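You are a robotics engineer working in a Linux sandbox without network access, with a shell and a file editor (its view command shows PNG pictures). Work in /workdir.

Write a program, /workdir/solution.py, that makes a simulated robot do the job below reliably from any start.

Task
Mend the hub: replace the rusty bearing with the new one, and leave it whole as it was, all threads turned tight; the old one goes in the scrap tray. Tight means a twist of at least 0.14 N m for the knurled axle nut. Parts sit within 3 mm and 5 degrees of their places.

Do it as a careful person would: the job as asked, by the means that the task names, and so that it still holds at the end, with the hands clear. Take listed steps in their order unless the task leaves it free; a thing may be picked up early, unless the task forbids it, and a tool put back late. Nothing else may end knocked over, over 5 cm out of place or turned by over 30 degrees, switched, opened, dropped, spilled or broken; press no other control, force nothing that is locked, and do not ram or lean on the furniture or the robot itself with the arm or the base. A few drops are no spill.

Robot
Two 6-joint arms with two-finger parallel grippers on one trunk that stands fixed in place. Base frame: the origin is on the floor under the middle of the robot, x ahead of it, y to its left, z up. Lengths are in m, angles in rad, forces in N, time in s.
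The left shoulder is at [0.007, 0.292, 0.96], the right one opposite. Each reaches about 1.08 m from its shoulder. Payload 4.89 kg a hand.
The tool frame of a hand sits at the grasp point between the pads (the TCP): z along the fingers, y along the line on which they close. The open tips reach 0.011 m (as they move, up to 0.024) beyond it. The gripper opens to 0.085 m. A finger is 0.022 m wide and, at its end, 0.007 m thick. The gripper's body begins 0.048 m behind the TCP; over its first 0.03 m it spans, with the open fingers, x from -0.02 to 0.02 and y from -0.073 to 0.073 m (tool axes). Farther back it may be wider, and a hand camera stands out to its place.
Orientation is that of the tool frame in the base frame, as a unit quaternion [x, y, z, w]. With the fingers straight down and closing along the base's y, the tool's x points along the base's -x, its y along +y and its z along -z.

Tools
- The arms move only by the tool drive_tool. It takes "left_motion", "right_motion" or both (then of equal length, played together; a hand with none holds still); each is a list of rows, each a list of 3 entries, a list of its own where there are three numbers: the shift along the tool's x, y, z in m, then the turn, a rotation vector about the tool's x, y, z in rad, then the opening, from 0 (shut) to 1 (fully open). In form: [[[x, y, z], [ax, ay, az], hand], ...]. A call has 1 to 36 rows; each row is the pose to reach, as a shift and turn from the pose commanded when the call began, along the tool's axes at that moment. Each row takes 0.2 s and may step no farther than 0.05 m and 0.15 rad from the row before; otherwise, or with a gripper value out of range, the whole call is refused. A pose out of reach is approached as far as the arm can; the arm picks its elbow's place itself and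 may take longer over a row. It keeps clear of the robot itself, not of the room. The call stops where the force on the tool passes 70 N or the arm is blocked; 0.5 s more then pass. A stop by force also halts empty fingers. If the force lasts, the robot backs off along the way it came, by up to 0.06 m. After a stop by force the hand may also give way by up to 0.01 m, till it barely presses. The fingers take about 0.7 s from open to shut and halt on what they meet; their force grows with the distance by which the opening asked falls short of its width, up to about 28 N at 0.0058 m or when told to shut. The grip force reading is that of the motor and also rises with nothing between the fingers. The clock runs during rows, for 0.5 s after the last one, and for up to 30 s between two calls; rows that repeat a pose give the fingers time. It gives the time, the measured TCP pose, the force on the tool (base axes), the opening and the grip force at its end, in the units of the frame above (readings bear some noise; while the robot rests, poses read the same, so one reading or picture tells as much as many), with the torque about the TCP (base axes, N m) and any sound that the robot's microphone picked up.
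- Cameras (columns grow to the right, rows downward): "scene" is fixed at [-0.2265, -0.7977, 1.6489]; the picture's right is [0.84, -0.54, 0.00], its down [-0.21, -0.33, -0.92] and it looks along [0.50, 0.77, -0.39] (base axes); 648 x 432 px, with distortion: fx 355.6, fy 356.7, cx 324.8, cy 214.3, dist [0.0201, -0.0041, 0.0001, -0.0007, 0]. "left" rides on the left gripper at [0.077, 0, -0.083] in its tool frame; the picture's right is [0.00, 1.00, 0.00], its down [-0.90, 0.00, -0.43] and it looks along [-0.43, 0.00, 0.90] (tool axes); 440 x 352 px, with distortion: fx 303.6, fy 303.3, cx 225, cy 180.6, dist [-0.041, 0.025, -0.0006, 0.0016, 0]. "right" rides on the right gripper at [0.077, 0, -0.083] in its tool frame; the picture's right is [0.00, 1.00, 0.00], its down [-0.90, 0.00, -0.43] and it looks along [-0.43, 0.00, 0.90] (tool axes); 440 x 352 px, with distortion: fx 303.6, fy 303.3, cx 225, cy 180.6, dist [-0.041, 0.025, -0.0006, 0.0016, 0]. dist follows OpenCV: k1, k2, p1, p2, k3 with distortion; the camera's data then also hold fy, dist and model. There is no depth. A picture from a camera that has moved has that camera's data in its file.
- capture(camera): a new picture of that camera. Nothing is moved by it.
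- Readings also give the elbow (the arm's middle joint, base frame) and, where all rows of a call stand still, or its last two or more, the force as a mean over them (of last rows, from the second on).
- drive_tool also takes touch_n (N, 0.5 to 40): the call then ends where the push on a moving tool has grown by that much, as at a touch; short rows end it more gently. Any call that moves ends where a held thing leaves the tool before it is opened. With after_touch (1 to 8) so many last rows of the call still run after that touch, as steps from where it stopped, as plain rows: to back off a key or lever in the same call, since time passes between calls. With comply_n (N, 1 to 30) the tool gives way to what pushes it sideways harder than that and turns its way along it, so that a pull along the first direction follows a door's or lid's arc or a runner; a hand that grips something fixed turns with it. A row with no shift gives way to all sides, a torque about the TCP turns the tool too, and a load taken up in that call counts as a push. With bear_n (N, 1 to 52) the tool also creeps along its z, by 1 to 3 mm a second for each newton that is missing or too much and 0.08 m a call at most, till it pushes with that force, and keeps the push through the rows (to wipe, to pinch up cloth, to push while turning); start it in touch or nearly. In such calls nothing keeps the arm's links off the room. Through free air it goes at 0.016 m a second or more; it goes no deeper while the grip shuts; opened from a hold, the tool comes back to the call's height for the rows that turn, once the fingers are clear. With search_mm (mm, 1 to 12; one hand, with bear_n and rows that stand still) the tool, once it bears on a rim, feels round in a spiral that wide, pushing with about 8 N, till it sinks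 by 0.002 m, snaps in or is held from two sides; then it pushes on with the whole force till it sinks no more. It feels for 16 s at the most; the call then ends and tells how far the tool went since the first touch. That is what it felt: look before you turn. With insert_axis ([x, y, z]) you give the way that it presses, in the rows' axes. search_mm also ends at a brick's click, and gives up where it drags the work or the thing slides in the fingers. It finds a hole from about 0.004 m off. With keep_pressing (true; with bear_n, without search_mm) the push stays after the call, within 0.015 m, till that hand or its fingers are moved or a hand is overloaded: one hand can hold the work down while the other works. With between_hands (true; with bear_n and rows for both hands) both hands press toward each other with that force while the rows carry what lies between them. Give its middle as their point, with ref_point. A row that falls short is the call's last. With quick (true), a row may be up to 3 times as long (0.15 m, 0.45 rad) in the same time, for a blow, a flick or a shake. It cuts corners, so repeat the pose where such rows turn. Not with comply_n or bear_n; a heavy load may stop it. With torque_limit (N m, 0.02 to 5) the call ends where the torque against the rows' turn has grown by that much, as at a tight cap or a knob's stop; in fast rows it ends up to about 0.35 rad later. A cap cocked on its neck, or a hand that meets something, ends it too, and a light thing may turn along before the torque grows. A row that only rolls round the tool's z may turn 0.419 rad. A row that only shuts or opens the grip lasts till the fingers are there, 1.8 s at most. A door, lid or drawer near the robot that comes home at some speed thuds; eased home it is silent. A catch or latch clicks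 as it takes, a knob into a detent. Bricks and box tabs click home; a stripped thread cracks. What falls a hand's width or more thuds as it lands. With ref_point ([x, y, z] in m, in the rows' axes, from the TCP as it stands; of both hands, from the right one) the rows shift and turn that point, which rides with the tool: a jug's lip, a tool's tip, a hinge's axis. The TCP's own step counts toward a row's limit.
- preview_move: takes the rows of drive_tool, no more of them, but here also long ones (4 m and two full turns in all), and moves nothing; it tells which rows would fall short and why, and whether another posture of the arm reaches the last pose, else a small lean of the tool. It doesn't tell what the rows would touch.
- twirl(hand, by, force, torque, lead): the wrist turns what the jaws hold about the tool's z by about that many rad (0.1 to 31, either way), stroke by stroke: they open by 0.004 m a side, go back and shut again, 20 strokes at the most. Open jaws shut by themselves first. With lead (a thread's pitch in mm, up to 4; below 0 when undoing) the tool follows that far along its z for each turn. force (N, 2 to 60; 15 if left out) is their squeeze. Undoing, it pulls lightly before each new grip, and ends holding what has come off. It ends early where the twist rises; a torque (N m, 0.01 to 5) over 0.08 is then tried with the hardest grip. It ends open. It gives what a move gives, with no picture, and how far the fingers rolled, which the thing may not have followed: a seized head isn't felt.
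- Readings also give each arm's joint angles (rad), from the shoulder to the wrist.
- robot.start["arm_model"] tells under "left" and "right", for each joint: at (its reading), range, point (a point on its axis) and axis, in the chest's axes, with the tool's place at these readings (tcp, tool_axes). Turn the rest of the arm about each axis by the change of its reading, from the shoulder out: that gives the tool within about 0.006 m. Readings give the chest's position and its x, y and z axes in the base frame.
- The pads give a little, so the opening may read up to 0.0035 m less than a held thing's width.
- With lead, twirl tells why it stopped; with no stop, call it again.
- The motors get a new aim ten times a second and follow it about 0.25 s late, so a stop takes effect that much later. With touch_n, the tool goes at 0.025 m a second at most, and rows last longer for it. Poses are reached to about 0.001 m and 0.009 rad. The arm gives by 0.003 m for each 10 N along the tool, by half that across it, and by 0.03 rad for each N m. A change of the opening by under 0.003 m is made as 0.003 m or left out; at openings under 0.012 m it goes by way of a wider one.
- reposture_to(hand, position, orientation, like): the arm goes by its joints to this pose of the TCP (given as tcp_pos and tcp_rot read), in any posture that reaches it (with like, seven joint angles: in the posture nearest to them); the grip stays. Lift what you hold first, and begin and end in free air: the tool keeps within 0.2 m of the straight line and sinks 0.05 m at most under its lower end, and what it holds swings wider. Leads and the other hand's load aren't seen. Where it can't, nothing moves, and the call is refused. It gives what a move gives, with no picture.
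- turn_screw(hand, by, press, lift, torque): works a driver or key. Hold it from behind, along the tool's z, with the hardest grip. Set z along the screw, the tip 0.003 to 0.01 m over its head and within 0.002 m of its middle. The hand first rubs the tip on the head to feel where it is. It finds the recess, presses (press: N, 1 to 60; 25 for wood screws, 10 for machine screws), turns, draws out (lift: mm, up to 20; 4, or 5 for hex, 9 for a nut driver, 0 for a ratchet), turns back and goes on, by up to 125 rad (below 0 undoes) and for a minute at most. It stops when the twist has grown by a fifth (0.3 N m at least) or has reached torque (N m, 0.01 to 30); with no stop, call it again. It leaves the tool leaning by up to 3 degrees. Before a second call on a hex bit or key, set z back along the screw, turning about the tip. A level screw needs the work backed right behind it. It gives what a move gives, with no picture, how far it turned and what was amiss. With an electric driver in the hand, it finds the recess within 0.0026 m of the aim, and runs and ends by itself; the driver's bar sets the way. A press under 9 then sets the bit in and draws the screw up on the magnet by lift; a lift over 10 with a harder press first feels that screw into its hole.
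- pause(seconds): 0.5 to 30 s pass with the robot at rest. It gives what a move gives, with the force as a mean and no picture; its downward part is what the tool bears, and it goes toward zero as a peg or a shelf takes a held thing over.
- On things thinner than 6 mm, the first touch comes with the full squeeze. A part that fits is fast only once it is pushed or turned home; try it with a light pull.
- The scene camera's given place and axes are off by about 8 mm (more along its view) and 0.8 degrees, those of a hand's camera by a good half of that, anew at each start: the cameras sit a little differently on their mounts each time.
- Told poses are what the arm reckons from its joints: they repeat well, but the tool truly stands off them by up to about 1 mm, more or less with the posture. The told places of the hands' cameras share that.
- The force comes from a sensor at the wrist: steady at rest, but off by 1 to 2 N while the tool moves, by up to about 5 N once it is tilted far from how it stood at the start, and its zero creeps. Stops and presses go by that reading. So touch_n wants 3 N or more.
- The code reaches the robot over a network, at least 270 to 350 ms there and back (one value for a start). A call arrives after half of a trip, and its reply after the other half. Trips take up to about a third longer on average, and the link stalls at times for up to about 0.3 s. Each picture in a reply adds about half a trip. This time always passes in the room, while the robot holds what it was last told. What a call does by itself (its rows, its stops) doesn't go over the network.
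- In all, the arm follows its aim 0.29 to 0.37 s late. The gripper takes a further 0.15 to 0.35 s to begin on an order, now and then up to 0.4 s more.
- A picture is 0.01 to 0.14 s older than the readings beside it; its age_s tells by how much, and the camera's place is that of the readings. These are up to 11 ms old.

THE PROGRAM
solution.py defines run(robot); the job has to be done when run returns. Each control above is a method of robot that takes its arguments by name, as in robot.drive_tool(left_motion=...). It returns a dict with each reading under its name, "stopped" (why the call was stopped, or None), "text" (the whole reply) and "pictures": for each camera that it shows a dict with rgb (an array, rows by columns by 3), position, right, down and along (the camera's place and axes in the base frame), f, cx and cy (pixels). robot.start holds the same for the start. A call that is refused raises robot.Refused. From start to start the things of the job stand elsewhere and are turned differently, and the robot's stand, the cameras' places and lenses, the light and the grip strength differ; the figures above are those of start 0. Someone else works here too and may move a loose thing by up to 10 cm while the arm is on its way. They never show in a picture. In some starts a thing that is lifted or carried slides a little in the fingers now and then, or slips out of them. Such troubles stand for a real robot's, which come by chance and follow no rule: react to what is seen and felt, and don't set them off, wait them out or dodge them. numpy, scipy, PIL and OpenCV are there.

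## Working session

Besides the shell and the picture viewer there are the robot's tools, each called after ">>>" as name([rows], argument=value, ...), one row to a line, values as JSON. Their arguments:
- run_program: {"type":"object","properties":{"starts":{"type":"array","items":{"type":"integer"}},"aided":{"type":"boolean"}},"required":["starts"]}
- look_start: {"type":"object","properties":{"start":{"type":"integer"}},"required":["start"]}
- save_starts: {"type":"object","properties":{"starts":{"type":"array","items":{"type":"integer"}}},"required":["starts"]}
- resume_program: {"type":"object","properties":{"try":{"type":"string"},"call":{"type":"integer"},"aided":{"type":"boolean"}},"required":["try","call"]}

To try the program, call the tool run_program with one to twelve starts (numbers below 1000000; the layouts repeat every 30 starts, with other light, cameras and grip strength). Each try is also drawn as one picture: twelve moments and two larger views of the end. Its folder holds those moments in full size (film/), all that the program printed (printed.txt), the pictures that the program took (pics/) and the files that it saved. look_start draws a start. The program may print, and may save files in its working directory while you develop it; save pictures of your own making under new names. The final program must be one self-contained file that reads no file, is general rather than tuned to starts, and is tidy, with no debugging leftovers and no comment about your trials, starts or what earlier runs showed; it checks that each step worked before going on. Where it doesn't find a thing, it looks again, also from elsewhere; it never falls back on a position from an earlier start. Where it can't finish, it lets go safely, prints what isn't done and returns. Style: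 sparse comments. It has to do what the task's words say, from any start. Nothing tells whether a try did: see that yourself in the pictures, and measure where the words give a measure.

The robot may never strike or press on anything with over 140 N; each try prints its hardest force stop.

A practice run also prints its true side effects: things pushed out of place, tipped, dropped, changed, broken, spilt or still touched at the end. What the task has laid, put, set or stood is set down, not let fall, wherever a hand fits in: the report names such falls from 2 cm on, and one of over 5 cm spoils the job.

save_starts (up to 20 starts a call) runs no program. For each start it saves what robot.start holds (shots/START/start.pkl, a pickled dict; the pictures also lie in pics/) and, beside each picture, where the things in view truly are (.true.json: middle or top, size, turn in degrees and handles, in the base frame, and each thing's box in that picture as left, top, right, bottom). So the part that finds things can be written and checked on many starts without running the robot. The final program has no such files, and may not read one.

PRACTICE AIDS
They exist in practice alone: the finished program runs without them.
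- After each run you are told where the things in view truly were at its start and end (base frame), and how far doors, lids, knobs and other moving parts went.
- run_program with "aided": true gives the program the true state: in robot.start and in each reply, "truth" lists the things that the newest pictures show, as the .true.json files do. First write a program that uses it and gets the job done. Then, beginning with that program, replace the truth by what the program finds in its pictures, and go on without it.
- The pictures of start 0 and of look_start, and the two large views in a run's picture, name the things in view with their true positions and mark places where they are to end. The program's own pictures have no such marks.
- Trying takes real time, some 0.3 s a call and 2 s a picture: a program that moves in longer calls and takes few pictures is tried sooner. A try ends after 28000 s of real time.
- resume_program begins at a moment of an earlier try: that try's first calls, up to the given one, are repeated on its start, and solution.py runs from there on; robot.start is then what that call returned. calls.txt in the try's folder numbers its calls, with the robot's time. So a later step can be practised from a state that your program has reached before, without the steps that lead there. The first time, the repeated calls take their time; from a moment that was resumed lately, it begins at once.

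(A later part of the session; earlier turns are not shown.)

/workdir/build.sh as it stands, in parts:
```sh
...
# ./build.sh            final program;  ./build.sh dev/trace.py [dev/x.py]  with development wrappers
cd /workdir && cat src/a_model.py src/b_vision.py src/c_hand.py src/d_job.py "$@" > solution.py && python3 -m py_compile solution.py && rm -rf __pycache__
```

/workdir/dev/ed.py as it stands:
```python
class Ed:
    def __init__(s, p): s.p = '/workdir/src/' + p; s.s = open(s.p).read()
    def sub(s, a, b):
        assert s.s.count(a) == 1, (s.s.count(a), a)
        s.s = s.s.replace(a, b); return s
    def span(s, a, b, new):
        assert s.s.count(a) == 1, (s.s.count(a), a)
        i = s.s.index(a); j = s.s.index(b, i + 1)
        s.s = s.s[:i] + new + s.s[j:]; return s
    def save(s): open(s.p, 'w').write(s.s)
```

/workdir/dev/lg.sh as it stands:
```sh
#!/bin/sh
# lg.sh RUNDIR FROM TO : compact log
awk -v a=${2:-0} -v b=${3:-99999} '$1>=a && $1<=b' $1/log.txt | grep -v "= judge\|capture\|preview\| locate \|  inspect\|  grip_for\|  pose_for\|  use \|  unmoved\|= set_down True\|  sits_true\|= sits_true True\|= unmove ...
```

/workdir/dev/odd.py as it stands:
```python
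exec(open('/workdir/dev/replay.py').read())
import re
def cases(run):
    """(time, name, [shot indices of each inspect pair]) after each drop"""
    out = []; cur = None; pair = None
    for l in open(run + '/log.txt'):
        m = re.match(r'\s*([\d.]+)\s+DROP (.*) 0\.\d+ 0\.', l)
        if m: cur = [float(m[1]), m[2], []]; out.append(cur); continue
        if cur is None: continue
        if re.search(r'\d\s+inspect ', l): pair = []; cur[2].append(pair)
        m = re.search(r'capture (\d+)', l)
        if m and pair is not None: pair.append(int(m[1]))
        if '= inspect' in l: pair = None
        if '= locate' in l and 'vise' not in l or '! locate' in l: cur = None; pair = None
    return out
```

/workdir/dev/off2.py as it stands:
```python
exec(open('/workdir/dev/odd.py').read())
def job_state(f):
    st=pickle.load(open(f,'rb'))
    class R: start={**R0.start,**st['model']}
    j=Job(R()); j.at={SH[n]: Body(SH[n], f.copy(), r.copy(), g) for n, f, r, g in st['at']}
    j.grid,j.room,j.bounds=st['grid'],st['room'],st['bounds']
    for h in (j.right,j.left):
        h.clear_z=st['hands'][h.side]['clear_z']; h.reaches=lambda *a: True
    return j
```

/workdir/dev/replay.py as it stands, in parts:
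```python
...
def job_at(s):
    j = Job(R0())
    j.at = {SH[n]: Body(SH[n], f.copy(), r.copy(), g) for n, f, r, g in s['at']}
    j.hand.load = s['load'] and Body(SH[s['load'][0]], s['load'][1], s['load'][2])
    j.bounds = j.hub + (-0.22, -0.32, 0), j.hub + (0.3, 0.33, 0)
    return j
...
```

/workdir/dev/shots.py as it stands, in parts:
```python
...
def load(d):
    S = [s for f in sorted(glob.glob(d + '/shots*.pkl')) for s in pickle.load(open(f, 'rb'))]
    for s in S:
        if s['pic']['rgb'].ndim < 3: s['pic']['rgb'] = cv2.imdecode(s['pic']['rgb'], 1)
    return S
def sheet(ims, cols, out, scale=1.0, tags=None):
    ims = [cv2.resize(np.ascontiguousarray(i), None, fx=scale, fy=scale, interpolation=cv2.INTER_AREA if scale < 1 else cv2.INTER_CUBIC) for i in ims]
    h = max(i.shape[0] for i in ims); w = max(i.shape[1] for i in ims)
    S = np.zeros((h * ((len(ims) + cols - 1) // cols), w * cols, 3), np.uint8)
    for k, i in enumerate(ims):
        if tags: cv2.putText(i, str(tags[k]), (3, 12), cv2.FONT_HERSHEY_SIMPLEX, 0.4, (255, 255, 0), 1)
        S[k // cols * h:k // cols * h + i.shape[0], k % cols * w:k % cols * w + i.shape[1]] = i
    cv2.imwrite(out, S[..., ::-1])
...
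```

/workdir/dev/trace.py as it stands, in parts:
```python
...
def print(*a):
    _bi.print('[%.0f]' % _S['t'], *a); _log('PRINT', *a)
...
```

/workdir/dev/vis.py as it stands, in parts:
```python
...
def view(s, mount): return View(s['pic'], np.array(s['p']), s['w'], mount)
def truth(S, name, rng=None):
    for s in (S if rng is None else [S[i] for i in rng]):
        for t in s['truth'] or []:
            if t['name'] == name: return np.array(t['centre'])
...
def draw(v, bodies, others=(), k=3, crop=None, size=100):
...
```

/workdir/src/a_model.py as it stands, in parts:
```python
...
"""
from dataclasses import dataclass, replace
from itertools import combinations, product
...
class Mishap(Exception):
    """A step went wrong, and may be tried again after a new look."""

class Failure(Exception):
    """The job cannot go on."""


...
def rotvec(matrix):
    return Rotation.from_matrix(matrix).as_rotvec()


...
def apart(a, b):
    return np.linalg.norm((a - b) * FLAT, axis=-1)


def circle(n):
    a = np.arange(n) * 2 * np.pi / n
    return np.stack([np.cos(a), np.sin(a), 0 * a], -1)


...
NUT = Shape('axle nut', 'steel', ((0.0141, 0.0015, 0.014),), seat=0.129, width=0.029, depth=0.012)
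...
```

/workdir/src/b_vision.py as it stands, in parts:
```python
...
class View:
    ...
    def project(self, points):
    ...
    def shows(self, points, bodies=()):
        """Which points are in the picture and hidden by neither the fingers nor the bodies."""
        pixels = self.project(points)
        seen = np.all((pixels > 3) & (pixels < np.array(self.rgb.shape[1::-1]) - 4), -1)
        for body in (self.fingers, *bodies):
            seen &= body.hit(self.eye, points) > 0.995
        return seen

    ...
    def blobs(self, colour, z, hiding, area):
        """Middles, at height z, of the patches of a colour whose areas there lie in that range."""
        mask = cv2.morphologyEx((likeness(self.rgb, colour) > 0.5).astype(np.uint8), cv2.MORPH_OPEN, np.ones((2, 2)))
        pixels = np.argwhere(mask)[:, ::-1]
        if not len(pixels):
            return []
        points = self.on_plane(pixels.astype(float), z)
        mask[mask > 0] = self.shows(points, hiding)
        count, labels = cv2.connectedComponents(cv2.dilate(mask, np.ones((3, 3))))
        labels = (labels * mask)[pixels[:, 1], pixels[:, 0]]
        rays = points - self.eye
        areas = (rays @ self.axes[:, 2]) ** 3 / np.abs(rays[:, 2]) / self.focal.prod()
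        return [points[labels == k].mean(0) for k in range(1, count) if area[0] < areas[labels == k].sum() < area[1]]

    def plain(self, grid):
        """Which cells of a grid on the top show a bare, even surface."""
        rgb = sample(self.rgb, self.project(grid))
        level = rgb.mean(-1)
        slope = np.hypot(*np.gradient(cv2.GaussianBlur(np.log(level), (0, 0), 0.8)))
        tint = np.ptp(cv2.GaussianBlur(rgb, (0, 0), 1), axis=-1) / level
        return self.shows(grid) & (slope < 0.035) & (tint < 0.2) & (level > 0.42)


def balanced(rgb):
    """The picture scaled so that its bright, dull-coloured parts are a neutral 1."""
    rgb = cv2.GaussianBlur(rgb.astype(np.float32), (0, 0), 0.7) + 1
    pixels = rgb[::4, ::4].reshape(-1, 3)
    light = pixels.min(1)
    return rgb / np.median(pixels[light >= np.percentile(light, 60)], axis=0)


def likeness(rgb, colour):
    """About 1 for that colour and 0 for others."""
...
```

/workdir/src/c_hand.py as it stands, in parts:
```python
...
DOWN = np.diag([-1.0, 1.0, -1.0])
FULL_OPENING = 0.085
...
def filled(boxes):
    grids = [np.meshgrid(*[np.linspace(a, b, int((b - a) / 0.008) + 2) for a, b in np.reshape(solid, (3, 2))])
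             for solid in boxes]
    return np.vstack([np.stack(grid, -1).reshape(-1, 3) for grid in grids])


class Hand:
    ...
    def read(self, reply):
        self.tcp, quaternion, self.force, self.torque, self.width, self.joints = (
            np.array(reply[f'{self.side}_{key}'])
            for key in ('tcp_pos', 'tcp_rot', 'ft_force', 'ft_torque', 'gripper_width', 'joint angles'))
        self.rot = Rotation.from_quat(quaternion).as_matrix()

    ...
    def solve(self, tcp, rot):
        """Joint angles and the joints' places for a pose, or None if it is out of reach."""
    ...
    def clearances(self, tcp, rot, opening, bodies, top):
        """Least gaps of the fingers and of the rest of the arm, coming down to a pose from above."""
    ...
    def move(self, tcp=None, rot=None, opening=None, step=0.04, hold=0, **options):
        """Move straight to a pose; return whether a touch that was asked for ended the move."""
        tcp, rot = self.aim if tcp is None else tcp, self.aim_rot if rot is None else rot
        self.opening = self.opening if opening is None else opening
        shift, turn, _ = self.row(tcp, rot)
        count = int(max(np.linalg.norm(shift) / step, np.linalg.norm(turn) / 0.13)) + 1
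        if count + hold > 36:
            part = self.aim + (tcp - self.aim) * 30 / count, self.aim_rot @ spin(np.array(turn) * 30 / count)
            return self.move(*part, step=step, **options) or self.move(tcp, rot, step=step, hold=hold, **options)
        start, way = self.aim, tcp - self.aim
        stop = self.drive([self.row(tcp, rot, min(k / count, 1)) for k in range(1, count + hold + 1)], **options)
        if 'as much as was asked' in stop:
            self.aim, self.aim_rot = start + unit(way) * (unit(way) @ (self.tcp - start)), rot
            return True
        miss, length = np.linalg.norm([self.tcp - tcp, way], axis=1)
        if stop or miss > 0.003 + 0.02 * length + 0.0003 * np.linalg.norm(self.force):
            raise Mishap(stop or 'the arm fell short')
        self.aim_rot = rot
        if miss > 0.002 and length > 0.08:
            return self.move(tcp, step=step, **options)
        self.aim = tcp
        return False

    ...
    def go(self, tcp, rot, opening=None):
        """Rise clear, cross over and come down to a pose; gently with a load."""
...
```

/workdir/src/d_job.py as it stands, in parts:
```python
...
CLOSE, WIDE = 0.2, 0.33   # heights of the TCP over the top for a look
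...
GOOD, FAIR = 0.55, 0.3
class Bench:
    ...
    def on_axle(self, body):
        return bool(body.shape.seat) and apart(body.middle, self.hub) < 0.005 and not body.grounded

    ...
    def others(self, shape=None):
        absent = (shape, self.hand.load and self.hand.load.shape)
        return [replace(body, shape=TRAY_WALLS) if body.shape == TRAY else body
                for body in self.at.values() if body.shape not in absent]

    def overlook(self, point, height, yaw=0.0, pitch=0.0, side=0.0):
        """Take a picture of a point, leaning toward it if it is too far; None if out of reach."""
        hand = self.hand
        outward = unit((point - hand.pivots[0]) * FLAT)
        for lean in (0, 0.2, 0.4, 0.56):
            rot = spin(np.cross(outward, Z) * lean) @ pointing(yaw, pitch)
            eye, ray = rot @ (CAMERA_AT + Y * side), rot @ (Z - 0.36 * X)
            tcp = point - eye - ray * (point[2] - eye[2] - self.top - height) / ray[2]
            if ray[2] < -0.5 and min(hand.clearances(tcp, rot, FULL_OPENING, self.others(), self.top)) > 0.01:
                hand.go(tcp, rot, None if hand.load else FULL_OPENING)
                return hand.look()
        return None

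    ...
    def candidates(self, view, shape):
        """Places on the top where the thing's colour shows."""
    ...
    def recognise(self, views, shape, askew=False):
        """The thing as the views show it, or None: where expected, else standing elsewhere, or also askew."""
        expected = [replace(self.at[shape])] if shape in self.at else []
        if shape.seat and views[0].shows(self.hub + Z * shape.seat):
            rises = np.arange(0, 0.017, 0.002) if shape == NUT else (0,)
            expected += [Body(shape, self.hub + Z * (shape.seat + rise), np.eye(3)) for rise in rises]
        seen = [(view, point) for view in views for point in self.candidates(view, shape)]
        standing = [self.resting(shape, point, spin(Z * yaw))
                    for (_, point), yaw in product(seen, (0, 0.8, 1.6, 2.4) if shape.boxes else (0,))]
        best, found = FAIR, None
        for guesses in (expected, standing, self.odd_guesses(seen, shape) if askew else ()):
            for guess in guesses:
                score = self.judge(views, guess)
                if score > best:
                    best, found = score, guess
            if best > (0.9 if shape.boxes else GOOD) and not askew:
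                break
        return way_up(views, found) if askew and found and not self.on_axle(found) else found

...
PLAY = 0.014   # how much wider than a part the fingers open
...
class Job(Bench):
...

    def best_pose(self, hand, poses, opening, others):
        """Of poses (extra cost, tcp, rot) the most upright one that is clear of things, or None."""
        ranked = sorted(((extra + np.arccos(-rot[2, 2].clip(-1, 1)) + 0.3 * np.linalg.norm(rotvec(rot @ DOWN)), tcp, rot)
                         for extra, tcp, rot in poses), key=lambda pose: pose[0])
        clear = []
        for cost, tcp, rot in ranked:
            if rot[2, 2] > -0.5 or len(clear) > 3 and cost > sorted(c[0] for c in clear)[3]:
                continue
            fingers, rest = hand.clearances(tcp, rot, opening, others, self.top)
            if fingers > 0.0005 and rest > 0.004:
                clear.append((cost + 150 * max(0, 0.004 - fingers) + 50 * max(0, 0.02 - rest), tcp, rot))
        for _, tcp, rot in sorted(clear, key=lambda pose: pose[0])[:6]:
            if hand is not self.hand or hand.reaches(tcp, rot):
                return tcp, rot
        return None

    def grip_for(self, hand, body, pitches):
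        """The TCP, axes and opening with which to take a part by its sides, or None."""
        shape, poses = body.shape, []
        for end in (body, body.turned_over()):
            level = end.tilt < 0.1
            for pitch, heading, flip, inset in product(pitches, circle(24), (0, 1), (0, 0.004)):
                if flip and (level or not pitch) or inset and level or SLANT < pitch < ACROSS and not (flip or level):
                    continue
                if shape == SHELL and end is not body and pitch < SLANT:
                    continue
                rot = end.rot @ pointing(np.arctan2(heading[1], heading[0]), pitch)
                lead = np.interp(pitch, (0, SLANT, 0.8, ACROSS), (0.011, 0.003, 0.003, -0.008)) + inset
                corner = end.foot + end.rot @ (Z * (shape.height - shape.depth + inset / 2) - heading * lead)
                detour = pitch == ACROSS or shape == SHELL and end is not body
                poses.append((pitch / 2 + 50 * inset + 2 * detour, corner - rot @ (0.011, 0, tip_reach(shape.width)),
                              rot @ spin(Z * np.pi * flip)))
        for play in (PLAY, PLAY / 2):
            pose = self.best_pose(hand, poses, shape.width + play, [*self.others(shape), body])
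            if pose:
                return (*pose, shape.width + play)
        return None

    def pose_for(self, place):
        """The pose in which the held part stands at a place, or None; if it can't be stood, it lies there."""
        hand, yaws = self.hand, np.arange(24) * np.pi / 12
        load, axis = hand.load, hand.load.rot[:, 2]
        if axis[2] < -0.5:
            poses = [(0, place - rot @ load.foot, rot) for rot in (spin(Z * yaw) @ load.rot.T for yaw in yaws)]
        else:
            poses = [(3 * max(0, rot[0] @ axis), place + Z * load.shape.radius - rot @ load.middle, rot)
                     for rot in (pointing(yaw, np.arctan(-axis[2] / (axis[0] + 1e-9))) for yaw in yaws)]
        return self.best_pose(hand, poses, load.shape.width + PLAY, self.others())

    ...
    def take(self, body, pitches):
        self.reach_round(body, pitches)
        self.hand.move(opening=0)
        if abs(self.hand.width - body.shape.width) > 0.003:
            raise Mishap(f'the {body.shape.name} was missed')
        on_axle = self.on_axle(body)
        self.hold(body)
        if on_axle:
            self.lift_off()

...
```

View /tmp/s.png

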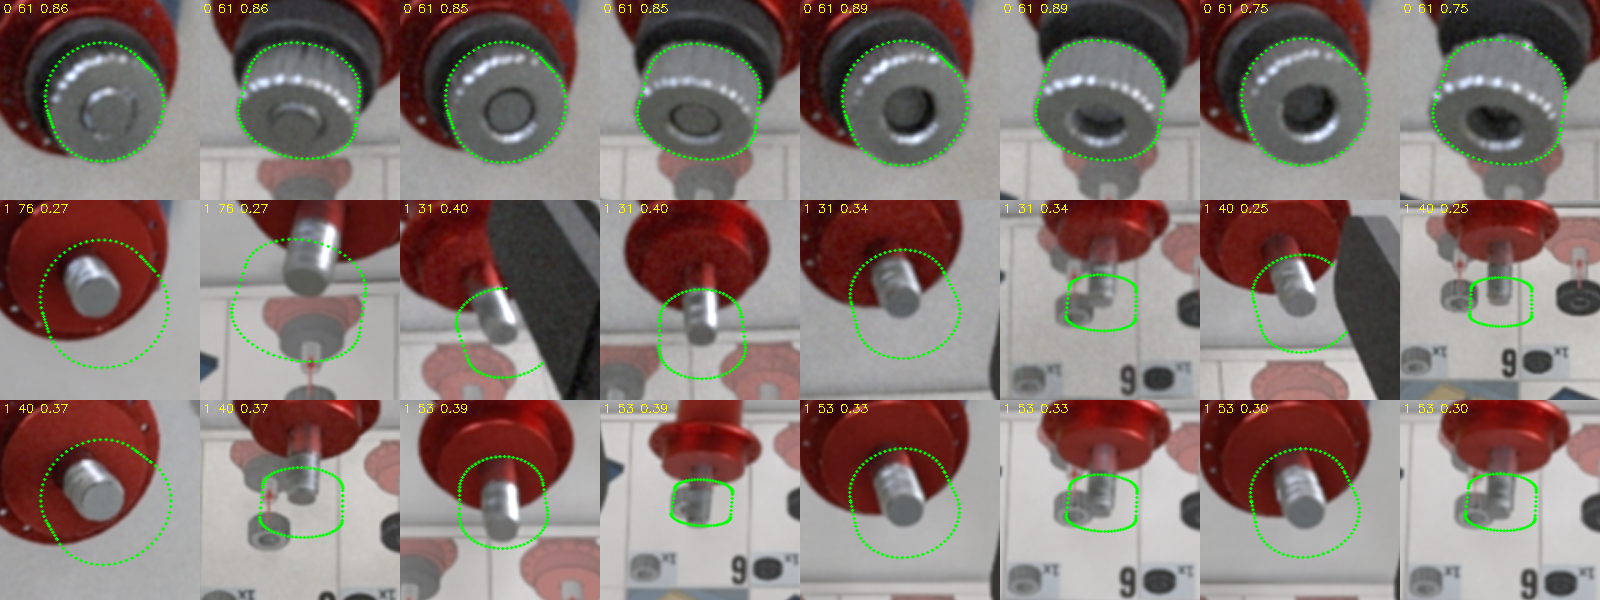

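```bash
cd /workdir && python3 - <<'E'
exec(open('/workdir/dev/odd.py').read())
ims=[];tags=[]
for run,rng in (('/workdir/runs/021_start53',range(37,200)),('/workdir/runs/020_start76',range(32,60))):
    S=load(run); seen=[]
    for i in rng:
        s=S[i]; p=truth(s,NUT)
        if p is None or abs(p[2]-0.8646)>0.002: continue
        v=view(s); j=job_at(s)
        if not v.shows(p[None],j.others(NUT))[0] or any(np.linalg.norm(v.eye-e)<0.04 for e in seen): continue
        seen.append(v.eye)
        c=[q for q in j.candidates(v,NUT) if apart(q,p)<0.03]
        ims.append(draw(v,[],k=3,crop=p,size=32)); tags.append('%s #%d d%.2f c%d'%(run[-2:],i,np.linalg.norm(v.eye-p),len(c)))
sheet(ims[:32],8,'/tmp/s.png',1.0,tags)
S=load('/workdir/runs/021_start31'); last=None
for i,s in enumerate(S):
    for t in s['truth'] or []:
        if t['name']=='scrap' and t['top']!=last: last=t['top']; print(i,s['tag'],last)
E
```

```text
0 7 [0.63, -0.3, 0.854]
70 826 [0.516, -0.228, 0.854]
122 1492 [0.514, -0.228, 0.854]
159 1843 [0.509, -0.227, 0.854]
```

View /tmp/s.png

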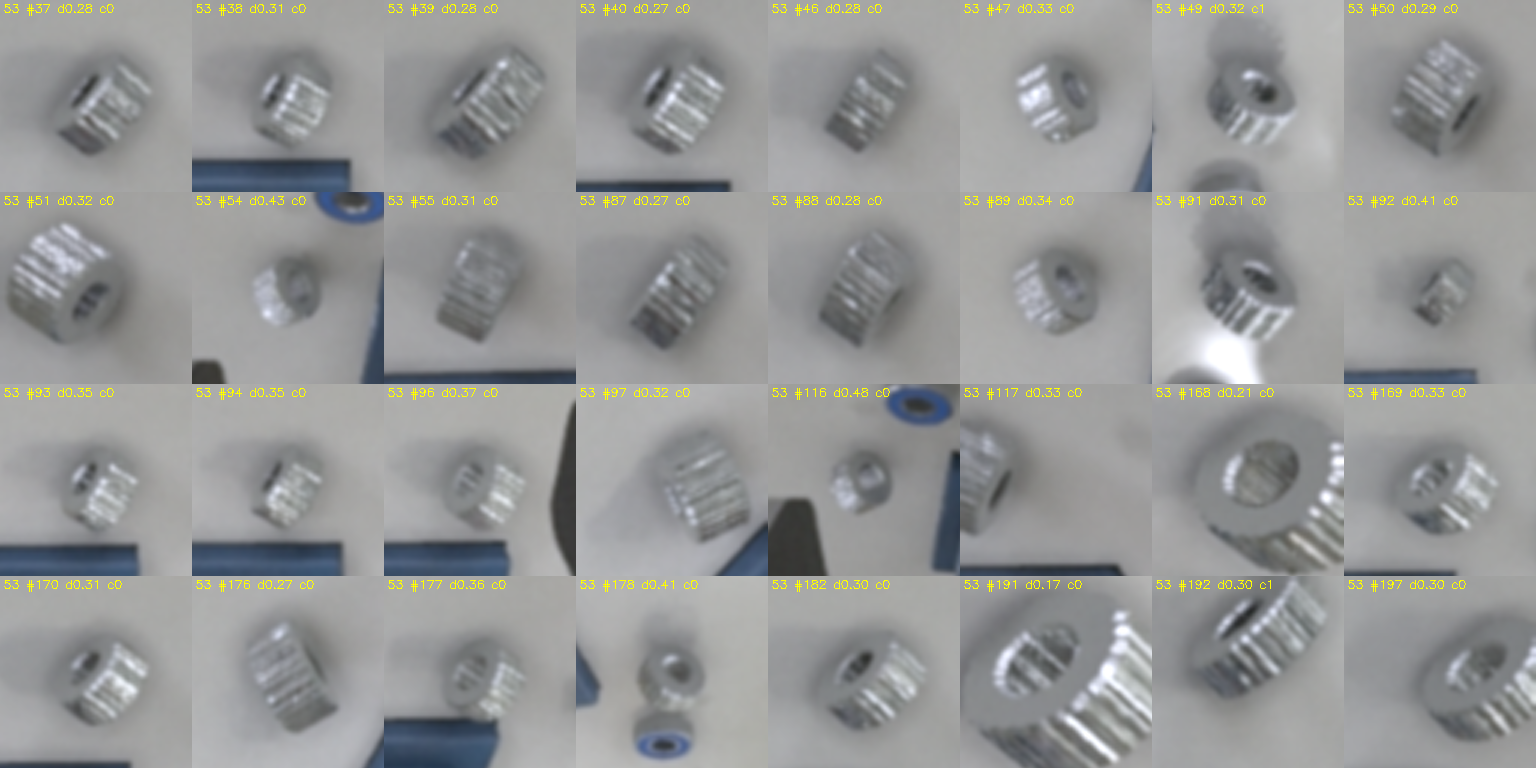

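```bash
cd /workdir && python3 - <<'E'
exec(open('/workdir/dev/odd.py').read())
S=load('/workdir/runs/021_start31'); idx=list(range(30,70))
sheet([np.clip(255*(balanced(S[i]['pic']['rgb'])/1.6)**.75,0,255).astype(np.uint8) for i in idx],8,'/tmp/s.png',0.45,['%d t%s'%(i,S[i]['tag']) for i in idx])
E
dev/lg.sh runs/021_start31 500 700 170 | head -60
```

```text
 503.3 #137 {'touch_n': 4} p [0.4707, -0.0405, 0.8882] F [0.6, 0.3, -0.9] Tz 0.01 w 0.0369 
 506.8 #138 {'touch_n': 4} p [0.4709, -0.0401, 0.8766] F [0.1, -0.6, -0.4] Tz 0.01 w 0.0369 row 14: TOUCH
 514.3 = inspect <dust cover [ 0.4715 -0.0412 0.8508] tilt 0.00 G err_mm [ 0.5 -1.2 0.3]>
 514.3 STATE axle nut 143
 514.3 until axle nut fn fn
 519.1 = inspect <axle nut [ 0.4705 -0.1813 0.8508] tilt 0.00 G err_mm [ 0.5 -0.3 0.8]>
 519.1 = grip_for ([ 0.4705 -0.1813 0.876 ], R(z=[ 0. 0. -1.] y=[0. 1. 0.]), 0.0430)
 528.2 #151 {'touch_n': 7} p [0.4712, -0.1819, 0.9162] F [0.2, 0.1, -1.2] Tz 0.02 w 0.0431 
 528.2 PRINT Setback: the axle nut has been moved.
 528.2 recover
 532.5 until dust cover fn fn
 535.9 = inspect <dust cover [ 0.4714 -0.0409 0.8508] tilt 0.00 G err_mm [ 0.4 -0.9 0.3]>
 535.9 = grip_for ([ 0.4714 -0.0409 0.8753], R(z=[ 0. 0. -1.] y=[0. 1. 0.]), 0.0510)
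 545.8 #161 {'touch_n': 7} p [0.4714, -0.041, 0.9149] F [-0.1, -1.1, -0.9] Tz 0.02 w 0.0512 
 549.9 #163 {'touch_n': 6} p [0.4716, -0.041, 0.879] F [0.0, -0.7, -1.2] Tz 0.01 w 0.0512 
 553.3 = pose_for ([ 0.627 -0.1701 0.9332], R(z=[ 0. 0. -1.] y=[0.5 0.87 0. ]))
 571.4 #169 {'touch_n': 7} p [0.6273, -0.1703, 0.933] F [-0.1, 0.2, -1.0] Tz 0.01 w 0.0369 
 573.4 DROP dust cover 0.035 0.1
 576.2 #171 pause {'seconds': 2} p [0.6272, -0.1703, 0.933] F [0.0, 0.4, -1.0] Tz 0.01 w 0.0456 
 576.2 recover
 599.4 = inspect <dust cover [ 0.609 -0.232 0.8508] tilt 0.00 G err_mm [-18. -62. -57.7]>
 599.4 STATE axle nut 186
 599.4 until axle nut fn fn
 623.4 = inspect <axle nut [ 0.4305 -0.2447 0.8508] tilt 0.00 G err_mm [ 1.5 -0.7 0.8]>
 623.4 = grip_for ([ 0.4305 -0.2447 0.876 ], R(z=[ 0. 0. -1.] y=[0. 1. 0.]), 0.0430)
 632.3 #194 {'touch_n': 7} p [0.4304, -0.2445, 0.9165] F [0.3, -0.8, -1.3] Tz 0.0 w 0.0437 
 636.5 #196 {'touch_n': 6} p [0.4302, -0.2443, 0.8802] F [-0.2, -0.4, -1.5] Tz 0.01 w 0.0437 
 640.7 = pose_for ([ 0.4985 -0.0567 1.0333], R(z=[ 0. 0. -1.] y=[0. 1. 0.]))
 654.6 #203 {'touch_n': 7} p [0.4985, -0.0564, 1.0334] F [-0.1, -0.9, -1.7] Tz 0.0 w 0.0285 
 656.4 DROP axle nut 0.035 0.1
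 659.2 #205 pause {'seconds': 2} p [0.4744, -0.0418, 1.0329] F [0.8, -0.9, -1.4] Tz -0.01 w 0.0372 
 659.2 recover
 681.6 = inspect <axle nut [0.5003 0.0096 0.8508] tilt 0.00 G err_mm [ 71.3 253.6 0.8]>
 681.6 until dust cover fn fn
 697.7 = inspect <dust cover [ 0.6092 -0.2318 0.8508] tilt 0.00 G err_mm [-17.8 -61.8 -57.7]>
 697.7 = grip_for ([ 0.6092 -0.2318 0.8753], R(z=[ 0. 0. -1.] y=[0. 1. 0.]), 0.0510)
```

View /tmp/s.png

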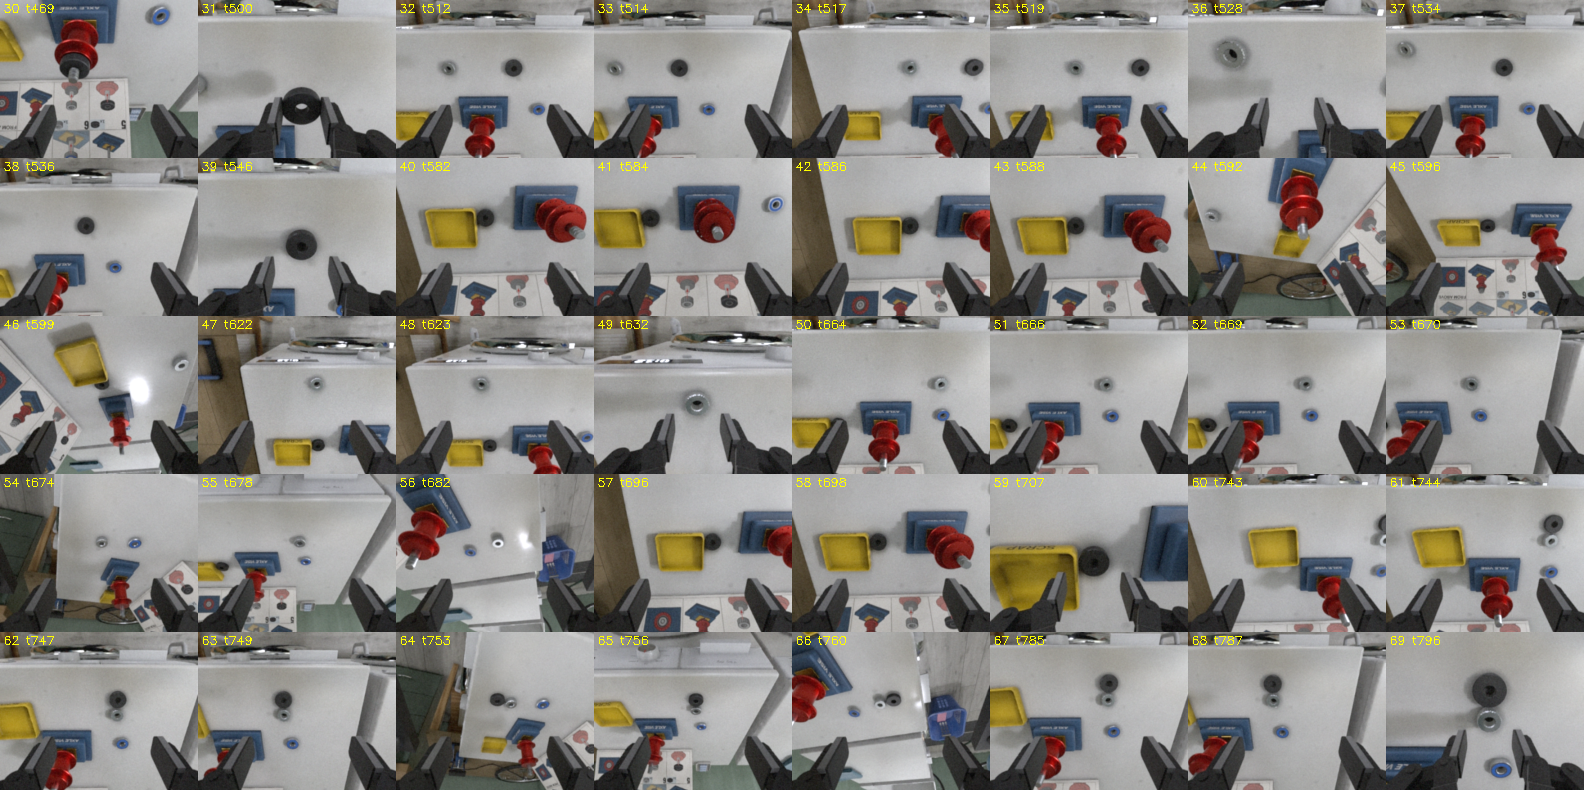

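```bash
cd /workdir && cat runs/01[89]_*/log.txt runs/02[01]_*/log.txt | grep "touch_n': 4" | grep -o " w 0.0[0-9]*" | sort | uniq -c | awk '{printf "%s:%s ", $3, $1}'; echo; grep -h "! inspect\|! locate" runs/021_*/log.txt | grep short | head; for s in 55; do awk '$1>=830 && $1<=900' runs/021_start$s/log.txt | grep -v judge | cut -c1-160 | head -24; done; python3 - <<'E'
exec(open('/workdir/dev/off2.py').read())
for run,pt in (('42',(0.5352,-0.4086,0.8561)),('55',(0.4195,-0.2305,0.8568))):
    f=sorted(glob.glob('/workdir/runs/021_start%s/state_*'%run))[0]; j=job_state(f); h=j.right
    h.go=lambda tcp,rot,o: print(np.round(tcp,3),np.round(rot[:,2],2),np.round(h.solve(tcp,rot)[0],2)); h.look=lambda:1
    for st in ((0,0,0.035),(-1.3,.45,0),(0,.45,0),(1.3,.45,0)): j.overlook(np.array(pt),CLOSE,*st)
print(h.limits.T)
E
```

```text
0.0:26 0.0175:10 0.0176:12 0.0177:4 0.0178:2 0.018:2 0.0187:6 0.0188:13 0.0189:18 0.0279:2 0.028:1 0.0281:4 0.0283:2 0.0284:12 0.0285:3 0.0287:6 0.0288:11 0.0289:2 0.0291:2 0.0307:2 0.0308:4 0.0312:2 0.0316:6 0.0318:6 0.0319:7 0.032:24 0.0355:2 0.0364:2 0.0365:1 0.0366:4 0.0367:26 0.0368:14 0.0369:6 0.041:2 0.0412:2 0.0413:2 0.0415:2 0.0416:2 0.0417:4 0.0418:2 0.0419:5 0.042:24 0.0421:6 0.0422:2 
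1155.3    ! inspect Mishap the arm fell short
1155.3  ! locate Mishap the arm fell short
1170.3      ! inspect Mishap the arm fell short
1170.3    ! locate Mishap the arm fell short
1548.8      ! inspect Mishap the arm fell short
1548.8    ! locate Mishap the arm fell short
 857.0      ! inspect Mishap the arm fell short
 857.0    ! locate Mishap the arm fell short
 880.4      ! inspect Mishap the arm fell short
 880.4    ! locate Mishap the arm fell short
 831.7      ! set_down Mishap the axle nut slipped
 831.7    ! put_aside Mishap the axle nut slipped
 831.7  ! park Mishap the axle nut slipped
 831.7  PRINT Setback: the axle nut slipped.
 831.7  recover
 834.9  STATE axle nut 226
 834.9  until axle nut fn fn
 834.9    use right
 834.9    locate axle nut
 834.9      inspect axle nut [ 0.4195 -0.2305  0.8568]
 837.0        #228 capture 45
 839.0        #230 capture 46
 842.5        #232 capture 47
 844.4        #234 capture 48
 848.1        #236 capture 49
 852.0        #238 capture 50
 857.0      ! inspect Mishap the arm fell short
 857.0    ! locate Mishap the arm fell short
 857.0    PRINT Setback: the arm fell short.
 857.0    recover
 859.4    use right
 859.4    locate axle nut
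 859.4      inspect axle nut [ 0.4195 -0.2305  0.8568]
 862.7        #244 capture 51
[ 0.512 -0.444  1.051] [ 0.  0. -1.] [-0.35 -0.12  0.    1.92  1.8   1.57 -0.35]
[ 0.499 -0.278  1.051] [ 0.12 -0.42 -0.9 ] [ 0.25 -0.04  0.    1.91  1.89  2.02  1.55]
[ 0.4   -0.409  1.051] [ 0.43  0.   -0.9 ] [-0.56 -0.75  0.    2.42  2.06  1.34 -0.51]
[ 0.499 -0.539  1.051] [ 0.12  0.42 -0.9 ] [-0.78 -0.08  0.    1.88  1.58  1.18 -2.13]
[ 0.397 -0.266  1.05 ] [ 0.  0. -1.] [ 0.06 -0.34  0.    2.09  1.75  1.57  0.06]
[ 0.384 -0.102  1.05 ] [ 0.12 -0.42 -0.9 ] [0.69 0.04 0.   1.78 1.63 1.98 2.03]
[ 0.286 -0.23   1.05 ] [ 0.43  0.   -0.9 ] [ 0.37 -0.79  0.    2.44  2.08  1.73  0.33]
[ 0.384 -0.359  1.05 ] [ 0.12  0.42 -0.9 ] [-0.6  -0.55  0.    2.22  1.51  1.15 -1.94]
[[-2.9671 -1.6581  0.      0.0349 -1.1519 -2.9671 -3.0543]
 [ 2.9671  1.9548  0.      2.8623  4.7648  2.9671  3.0543]]
```

```bash
cd /workdir && python3 - <<'E'
import sys; sys.path.insert(0,'dev')
from ed import Ed
e=Ed('a_model.py')
e.sub('''class Failure(Exception):''','''class Short(Mishap):
    """The arm did not get all the way."""


class Failure(Exception):''')
e.sub('from dataclasses','from contextlib import suppress\nfrom dataclasses')
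e.save()
e=Ed('c_hand.py')
e.sub('''        if stop or miss > 0.003 + 0.02 * length + 0.0003 * np.linalg.norm(self.force):
            raise Mishap(stop or 'the arm fell short')
''','''        if stop:
            raise Mishap(stop)
        if miss > 0.003 + 0.02 * length + 0.0003 * np.linalg.norm(self.force):
            raise Short('the arm fell short')
''')
e.sub('''    grids = [np.meshgrid(*[np.linspace(a, b, int((b - a) / 0.008) + 2) for a, b in np.reshape(solid, (3, 2))])
             for solid in boxes]''','''    grids = [np.meshgrid(*[np.linspace(a, b, int((b - a) / 0.007) + 2) for a, b in np.reshape(solid, (3, 2))])
             for solid in boxes]''')
e.save()
e=Ed('b_vision.py')
e.sub('''        mask = cv2.morphologyEx((likeness(self.rgb, colour) > 0.5).astype(np.uint8), cv2.MORPH_OPEN, np.ones((2, 2)))
''','''        mask = self.knurled() if colour == 'knurled' else likeness(self.rgb, colour) > 0.5
        mask = cv2.morphologyEx(mask.astype(np.uint8), cv2.MORPH_OPEN, np.ones((2, 2)))
''')
e.sub('''    def plain(self, grid):''','''    def knurled(self):
        """The pixels where the picture is grey and full of fine contrast."""
        slope = np.hypot(*np.gradient(np.log(self.rgb.mean(-1))))
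        busy = cv2.medianBlur((slope > 0.03).astype(np.uint8), 11)
        return (busy > 0) & (likeness(cv2.erode(self.rgb, np.ones((3, 3))), 'steel') > 0.5)

    def plain(self, grid):''')
e.save()
e=Ed('d_job.py')
e.sub('''                hand.go(tcp, rot, None if hand.load else FULL_OPENING)
''','''                with suppress(Short):
                    hand.go(tcp, rot, None if hand.load else FULL_OPENING)
''')
e.span('''    def best_pose(self''','''        for _, tcp, rot in sorted(clear''','''    def best_pose(self, hand, poses, shape, play=PLAY, part=()):
        """Of poses (extra cost, tcp, rot) the most upright one in which the fingers can open and shut, or None."""
        ranked = sorted(((extra + np.arccos(-rot[2, 2].clip(-1, 1)) + 0.3 * np.linalg.norm(rotvec(rot @ DOWN)), tcp, rot)
                         for extra, tcp, rot in poses), key=lambda pose: pose[0])
        clear, others = [], self.others(shape)
        for cost, tcp, rot in ranked:
            if rot[2, 2] > -0.5 or len(clear) > 3 and cost > sorted(c[0] for c in clear)[3]:
                continue
            fingers, rest = hand.clearances(tcp, rot, shape.width + play, [*others, *part], self.top)
            if fingers > 0.0005 and rest > 0.004 and min(hand.clearances(tcp, rot, shape.width, others, self.top)) > 0:
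                clear.append((cost + 150 * max(0, 0.004 - fingers) + 50 * max(0, 0.02 - rest), tcp, rot))
''')
e.sub("pose = self.best_pose(hand, poses, shape.width + play, [*self.others(shape), body])","pose = self.best_pose(hand, poses, shape, play, [body])")
e.sub("return self.best_pose(hand, poses, load.shape.width + PLAY, self.others())","return self.best_pose(hand, poses, load.shape)")
e.sub("if abs(self.hand.width - body.shape.width) > 0.003:","if not -0.003 < self.hand.width - body.shape.width < 0.0015:")
e.sub('''                if score > best:
                    best, found''','''                if score > max(best, GOOD * (self.wary and self.on_axle(guess))):
                    best, found''')
e.save()
E
cat > /tmp/t1.py <<'E'
exec(open('/workdir/dev/odd.py').read())
tot=hit=0; false=0; nv=0; ims=[]; tags=[]
for run,rng in (('/workdir/runs/021_start53',range(37,200)),('/workdir/runs/020_start76',range(32,120)),('/workdir/runs/021_start40',range(37,200,2)),('/workdir/runs/020_start61',range(30,200,2))):
    S=load(run); seen=[]; a=b=f=n=0
    for i in rng:
        s=S[i]; p=truth(s,NUT); v=view(s); j=job_at(s)
        if s['p'][2]<j.top+0.19 or s['load']: continue
        j.bounds=(j.hub+(-0.23,-0.31,0),j.hub+(.38,.32,0))
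        pts=v.blobs('knurled',j.top+0.01,j.others(NUT),(0.6e-4,12e-4))
        pts=[q for q in pts if np.all((q > j.bounds[0])[:2] & (q < j.bounds[1])[:2])]
        n+=1
        vis=p is not None and p[2]<0.87 and p[2]>0.8 and v.shows(p[None],j.others(NUT))[0]
        good=[q for q in pts if p is not None and apart(q,p)<0.02]
        a+=vis; b+=bool(vis and good); f+=len(pts)-len(good)
        if (len(pts)>len(good) or vis and not good) and i%7==0 and len(ims)<12:
            im=draw(v,[],k=1); im[v.knurled()]=(im[v.knurled()]*[1,.5,1]).astype(np.uint8)
            for q in pts: cv2.circle(im,tuple(v.project(q).astype(int).tolist()),14,(0,255,0),1)
            ims.append(im); tags.append('%s %d'%(run[-2:],i))
    print(run,'visible',a,'found',b,'false',f,'views',n)
sheet(ims,4,'/tmp/s.png',0.9,tags)
E
python3 /tmp/t1.py
```

```text
/workdir/runs/021_start53 visible 128 found 80 false 1258 views 159
/workdir/runs/020_start76 visible 53 found 48 false 438 views 85
/workdir/runs/021_start40 visible 0 found 0 false 738 views 82
/workdir/runs/020_start61 visible 58 found 3 false 451 views 76
```

View /tmp/s.png

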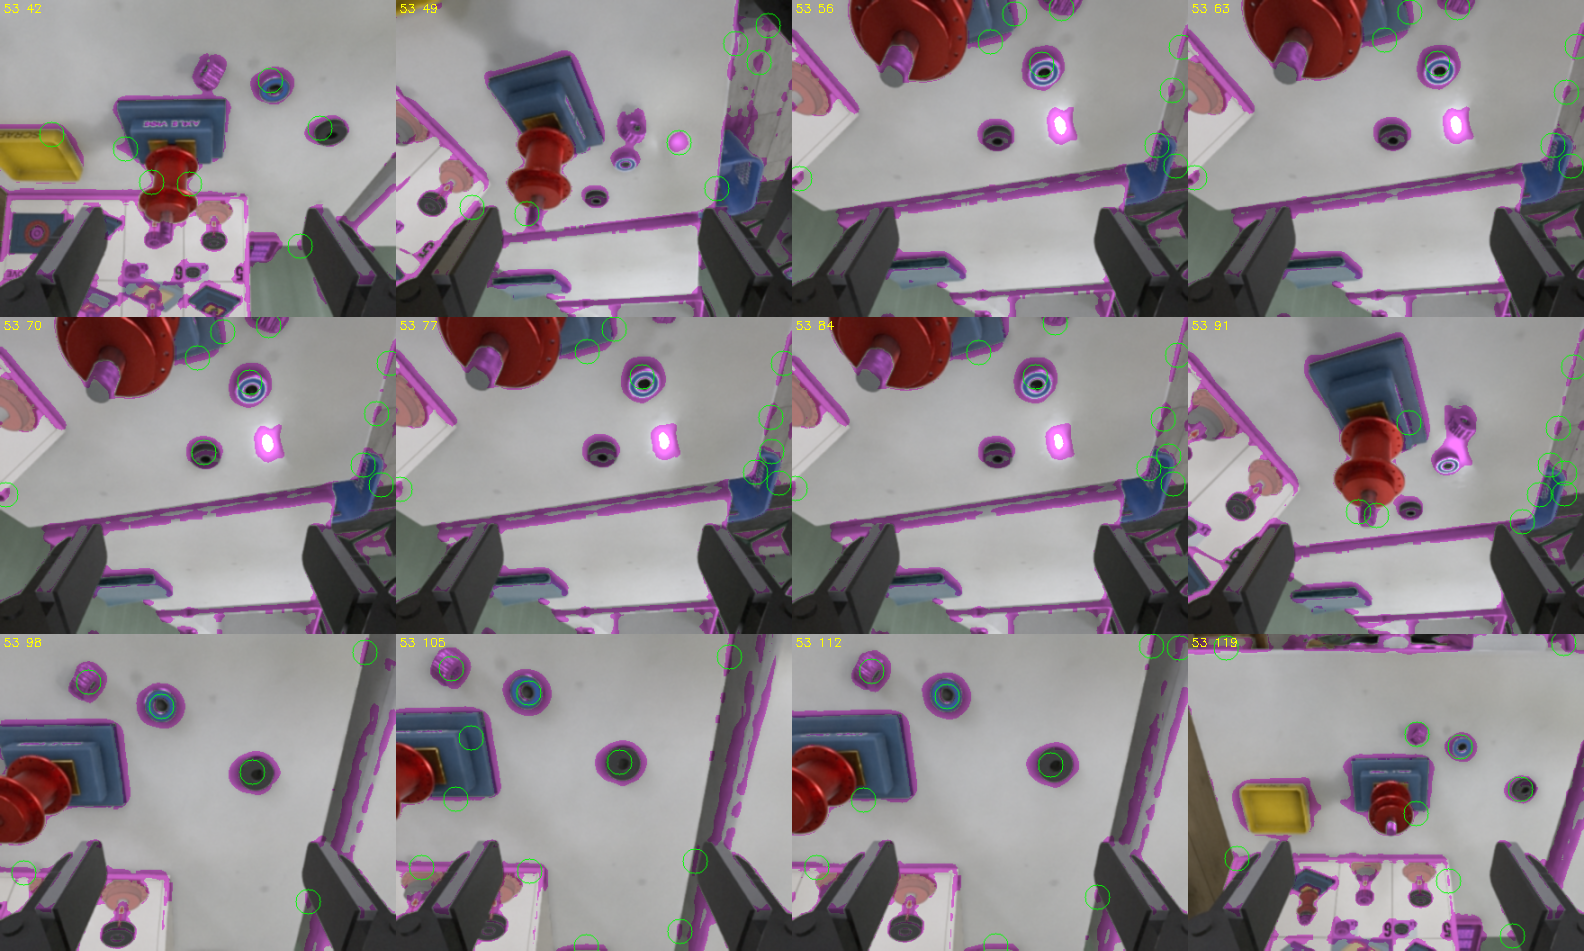

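```bash
cd /workdir && python3 - <<'E'
import sys; sys.path.insert(0,'dev')
from ed import Ed
e=Ed('b_vision.py')
e.span('''    def knurled(self):''','''    def plain(self''','''    def knurled(self):
        """The broad patches of the picture that are grey and full of fine contrast."""
        slope = np.hypot(*np.gradient(np.log(self.rgb.mean(-1))))
        busy = cv2.medianBlur((slope > 0.022 + 1.5 * np.percentile(slope, 30)).astype(np.uint8), 9)
        busy &= cv2.medianBlur((likeness(self.rgb, 'steel') > 0.5).astype(np.uint8), 5)
        return cv2.morphologyEx(busy, cv2.MORPH_OPEN, cv2.getStructuringElement(cv2.MORPH_ELLIPSE, (11, 11)))

''')
e.save()
E
sed -i 's/(0.6e-4,12e-4)/(1.5e-4,25e-4)/; s/im\[v.knurled()\]=(im\[v.knurled()\]/im[v.knurled()>0]=(im[v.knurled()>0]/; s/i%7==0/i%13==0/' /tmp/t1.py; python3 /tmp/t1.py
```

```text
/workdir/runs/021_start53 visible 128 found 122 false 829 views 159
/workdir/runs/020_start76 visible 53 found 53 false 392 views 85
/workdir/runs/021_start40 visible 0 found 0 false 367 views 82
/workdir/runs/020_start61 visible 58 found 58 false 181 views 76
```

View /tmp/s.png

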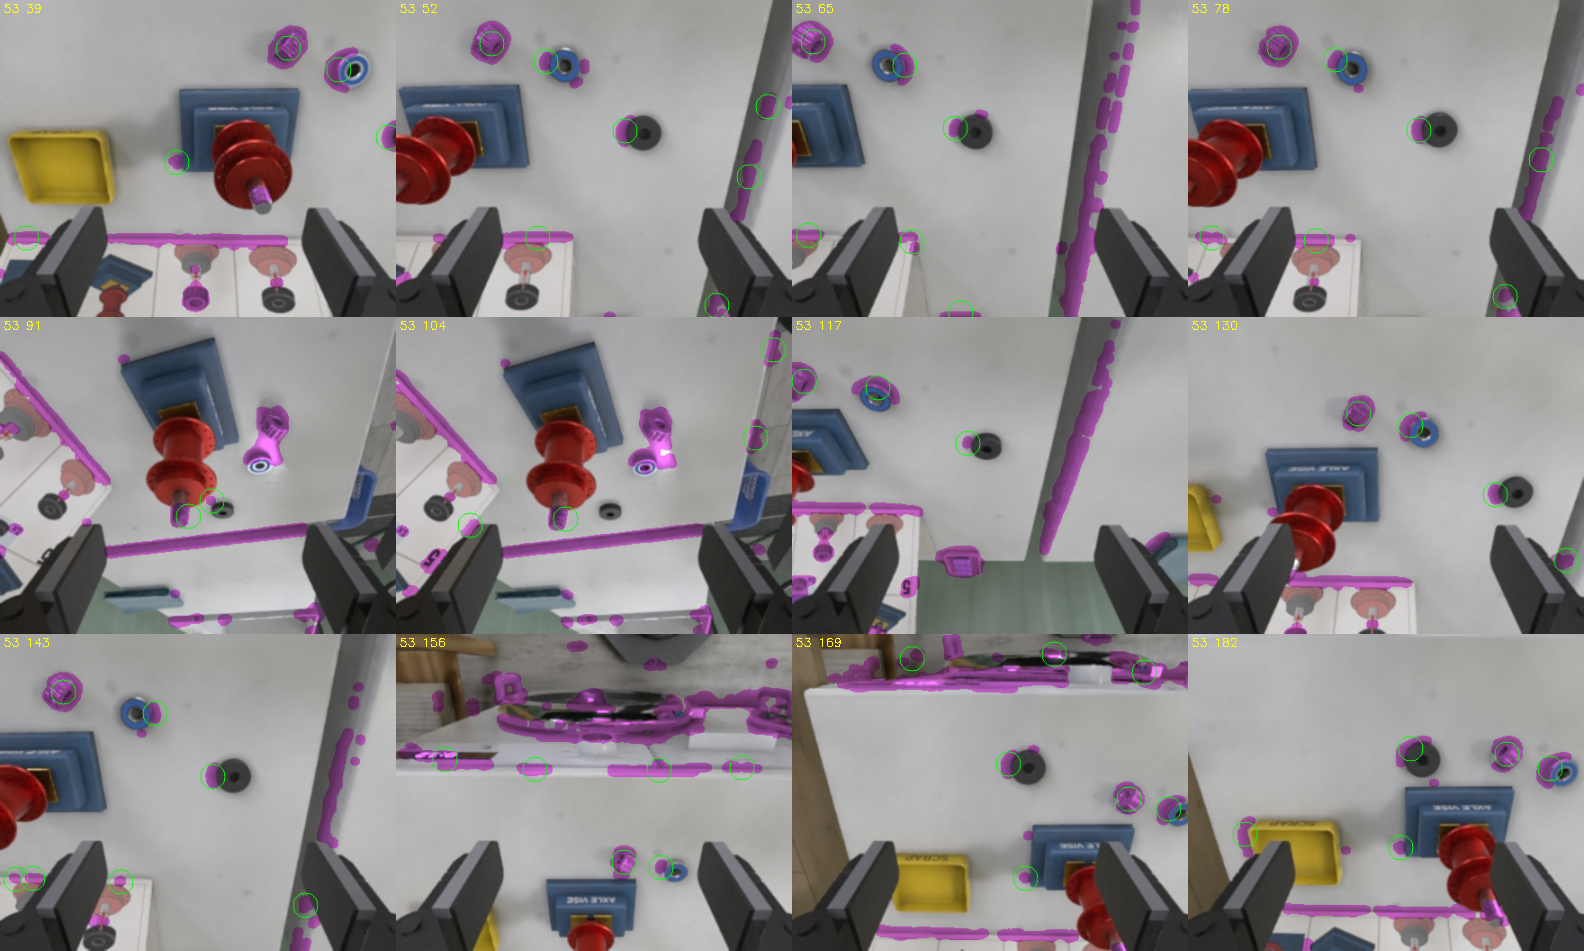

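```bash
cd /workdir && for k in 13 15; do sed -i "s/MORPH_ELLIPSE, ([0-9]*, [0-9]*)/MORPH_ELLIPSE, ($k, $k)/" src/b_vision.py; for a in 4e-4 6e-4; do sed -i "s/j.others(NUT),([0-9.e-]*,25e-4)/j.others(NUT),($a,25e-4)/" /tmp/t1.py; echo $k $a; python3 /tmp/t1.py; done; done
```

```text
13 4e-4
/workdir/runs/021_start53 visible 128 found 123 false 438 views 159
/workdir/runs/020_start76 visible 53 found 53 false 177 views 85
/workdir/runs/021_start40 visible 0 found 0 false 162 views 82
/workdir/runs/020_start61 visible 58 found 51 false 68 views 76
13 6e-4
/workdir/runs/021_start53 visible 128 found 123 false 297 views 159
/workdir/runs/020_start76 visible 53 found 53 false 131 views 85
/workdir/runs/021_start40 visible 0 found 0 false 115 views 82
/workdir/runs/020_start61 visible 58 found 44 false 50 views 76
15 4e-4
/workdir/runs/021_start53 visible 128 found 123 false 258 views 159
/workdir/runs/020_start76 visible 53 found 53 false 145 views 85
/workdir/runs/021_start40 visible 0 found 0 false 86 views 82
/workdir/runs/020_start61 visible 58 found 45 false 51 views 76
15 6e-4
/workdir/runs/021_start53 visible 128 found 123 false 160 views 159
/workdir/runs/020_start76 visible 53 found 51 false 99 views 85
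/workdir/runs/021_start40 visible 0 found 0 false 63 views 82
/workdir/runs/020_start61 visible 58 found 35 false 37 views 76
```

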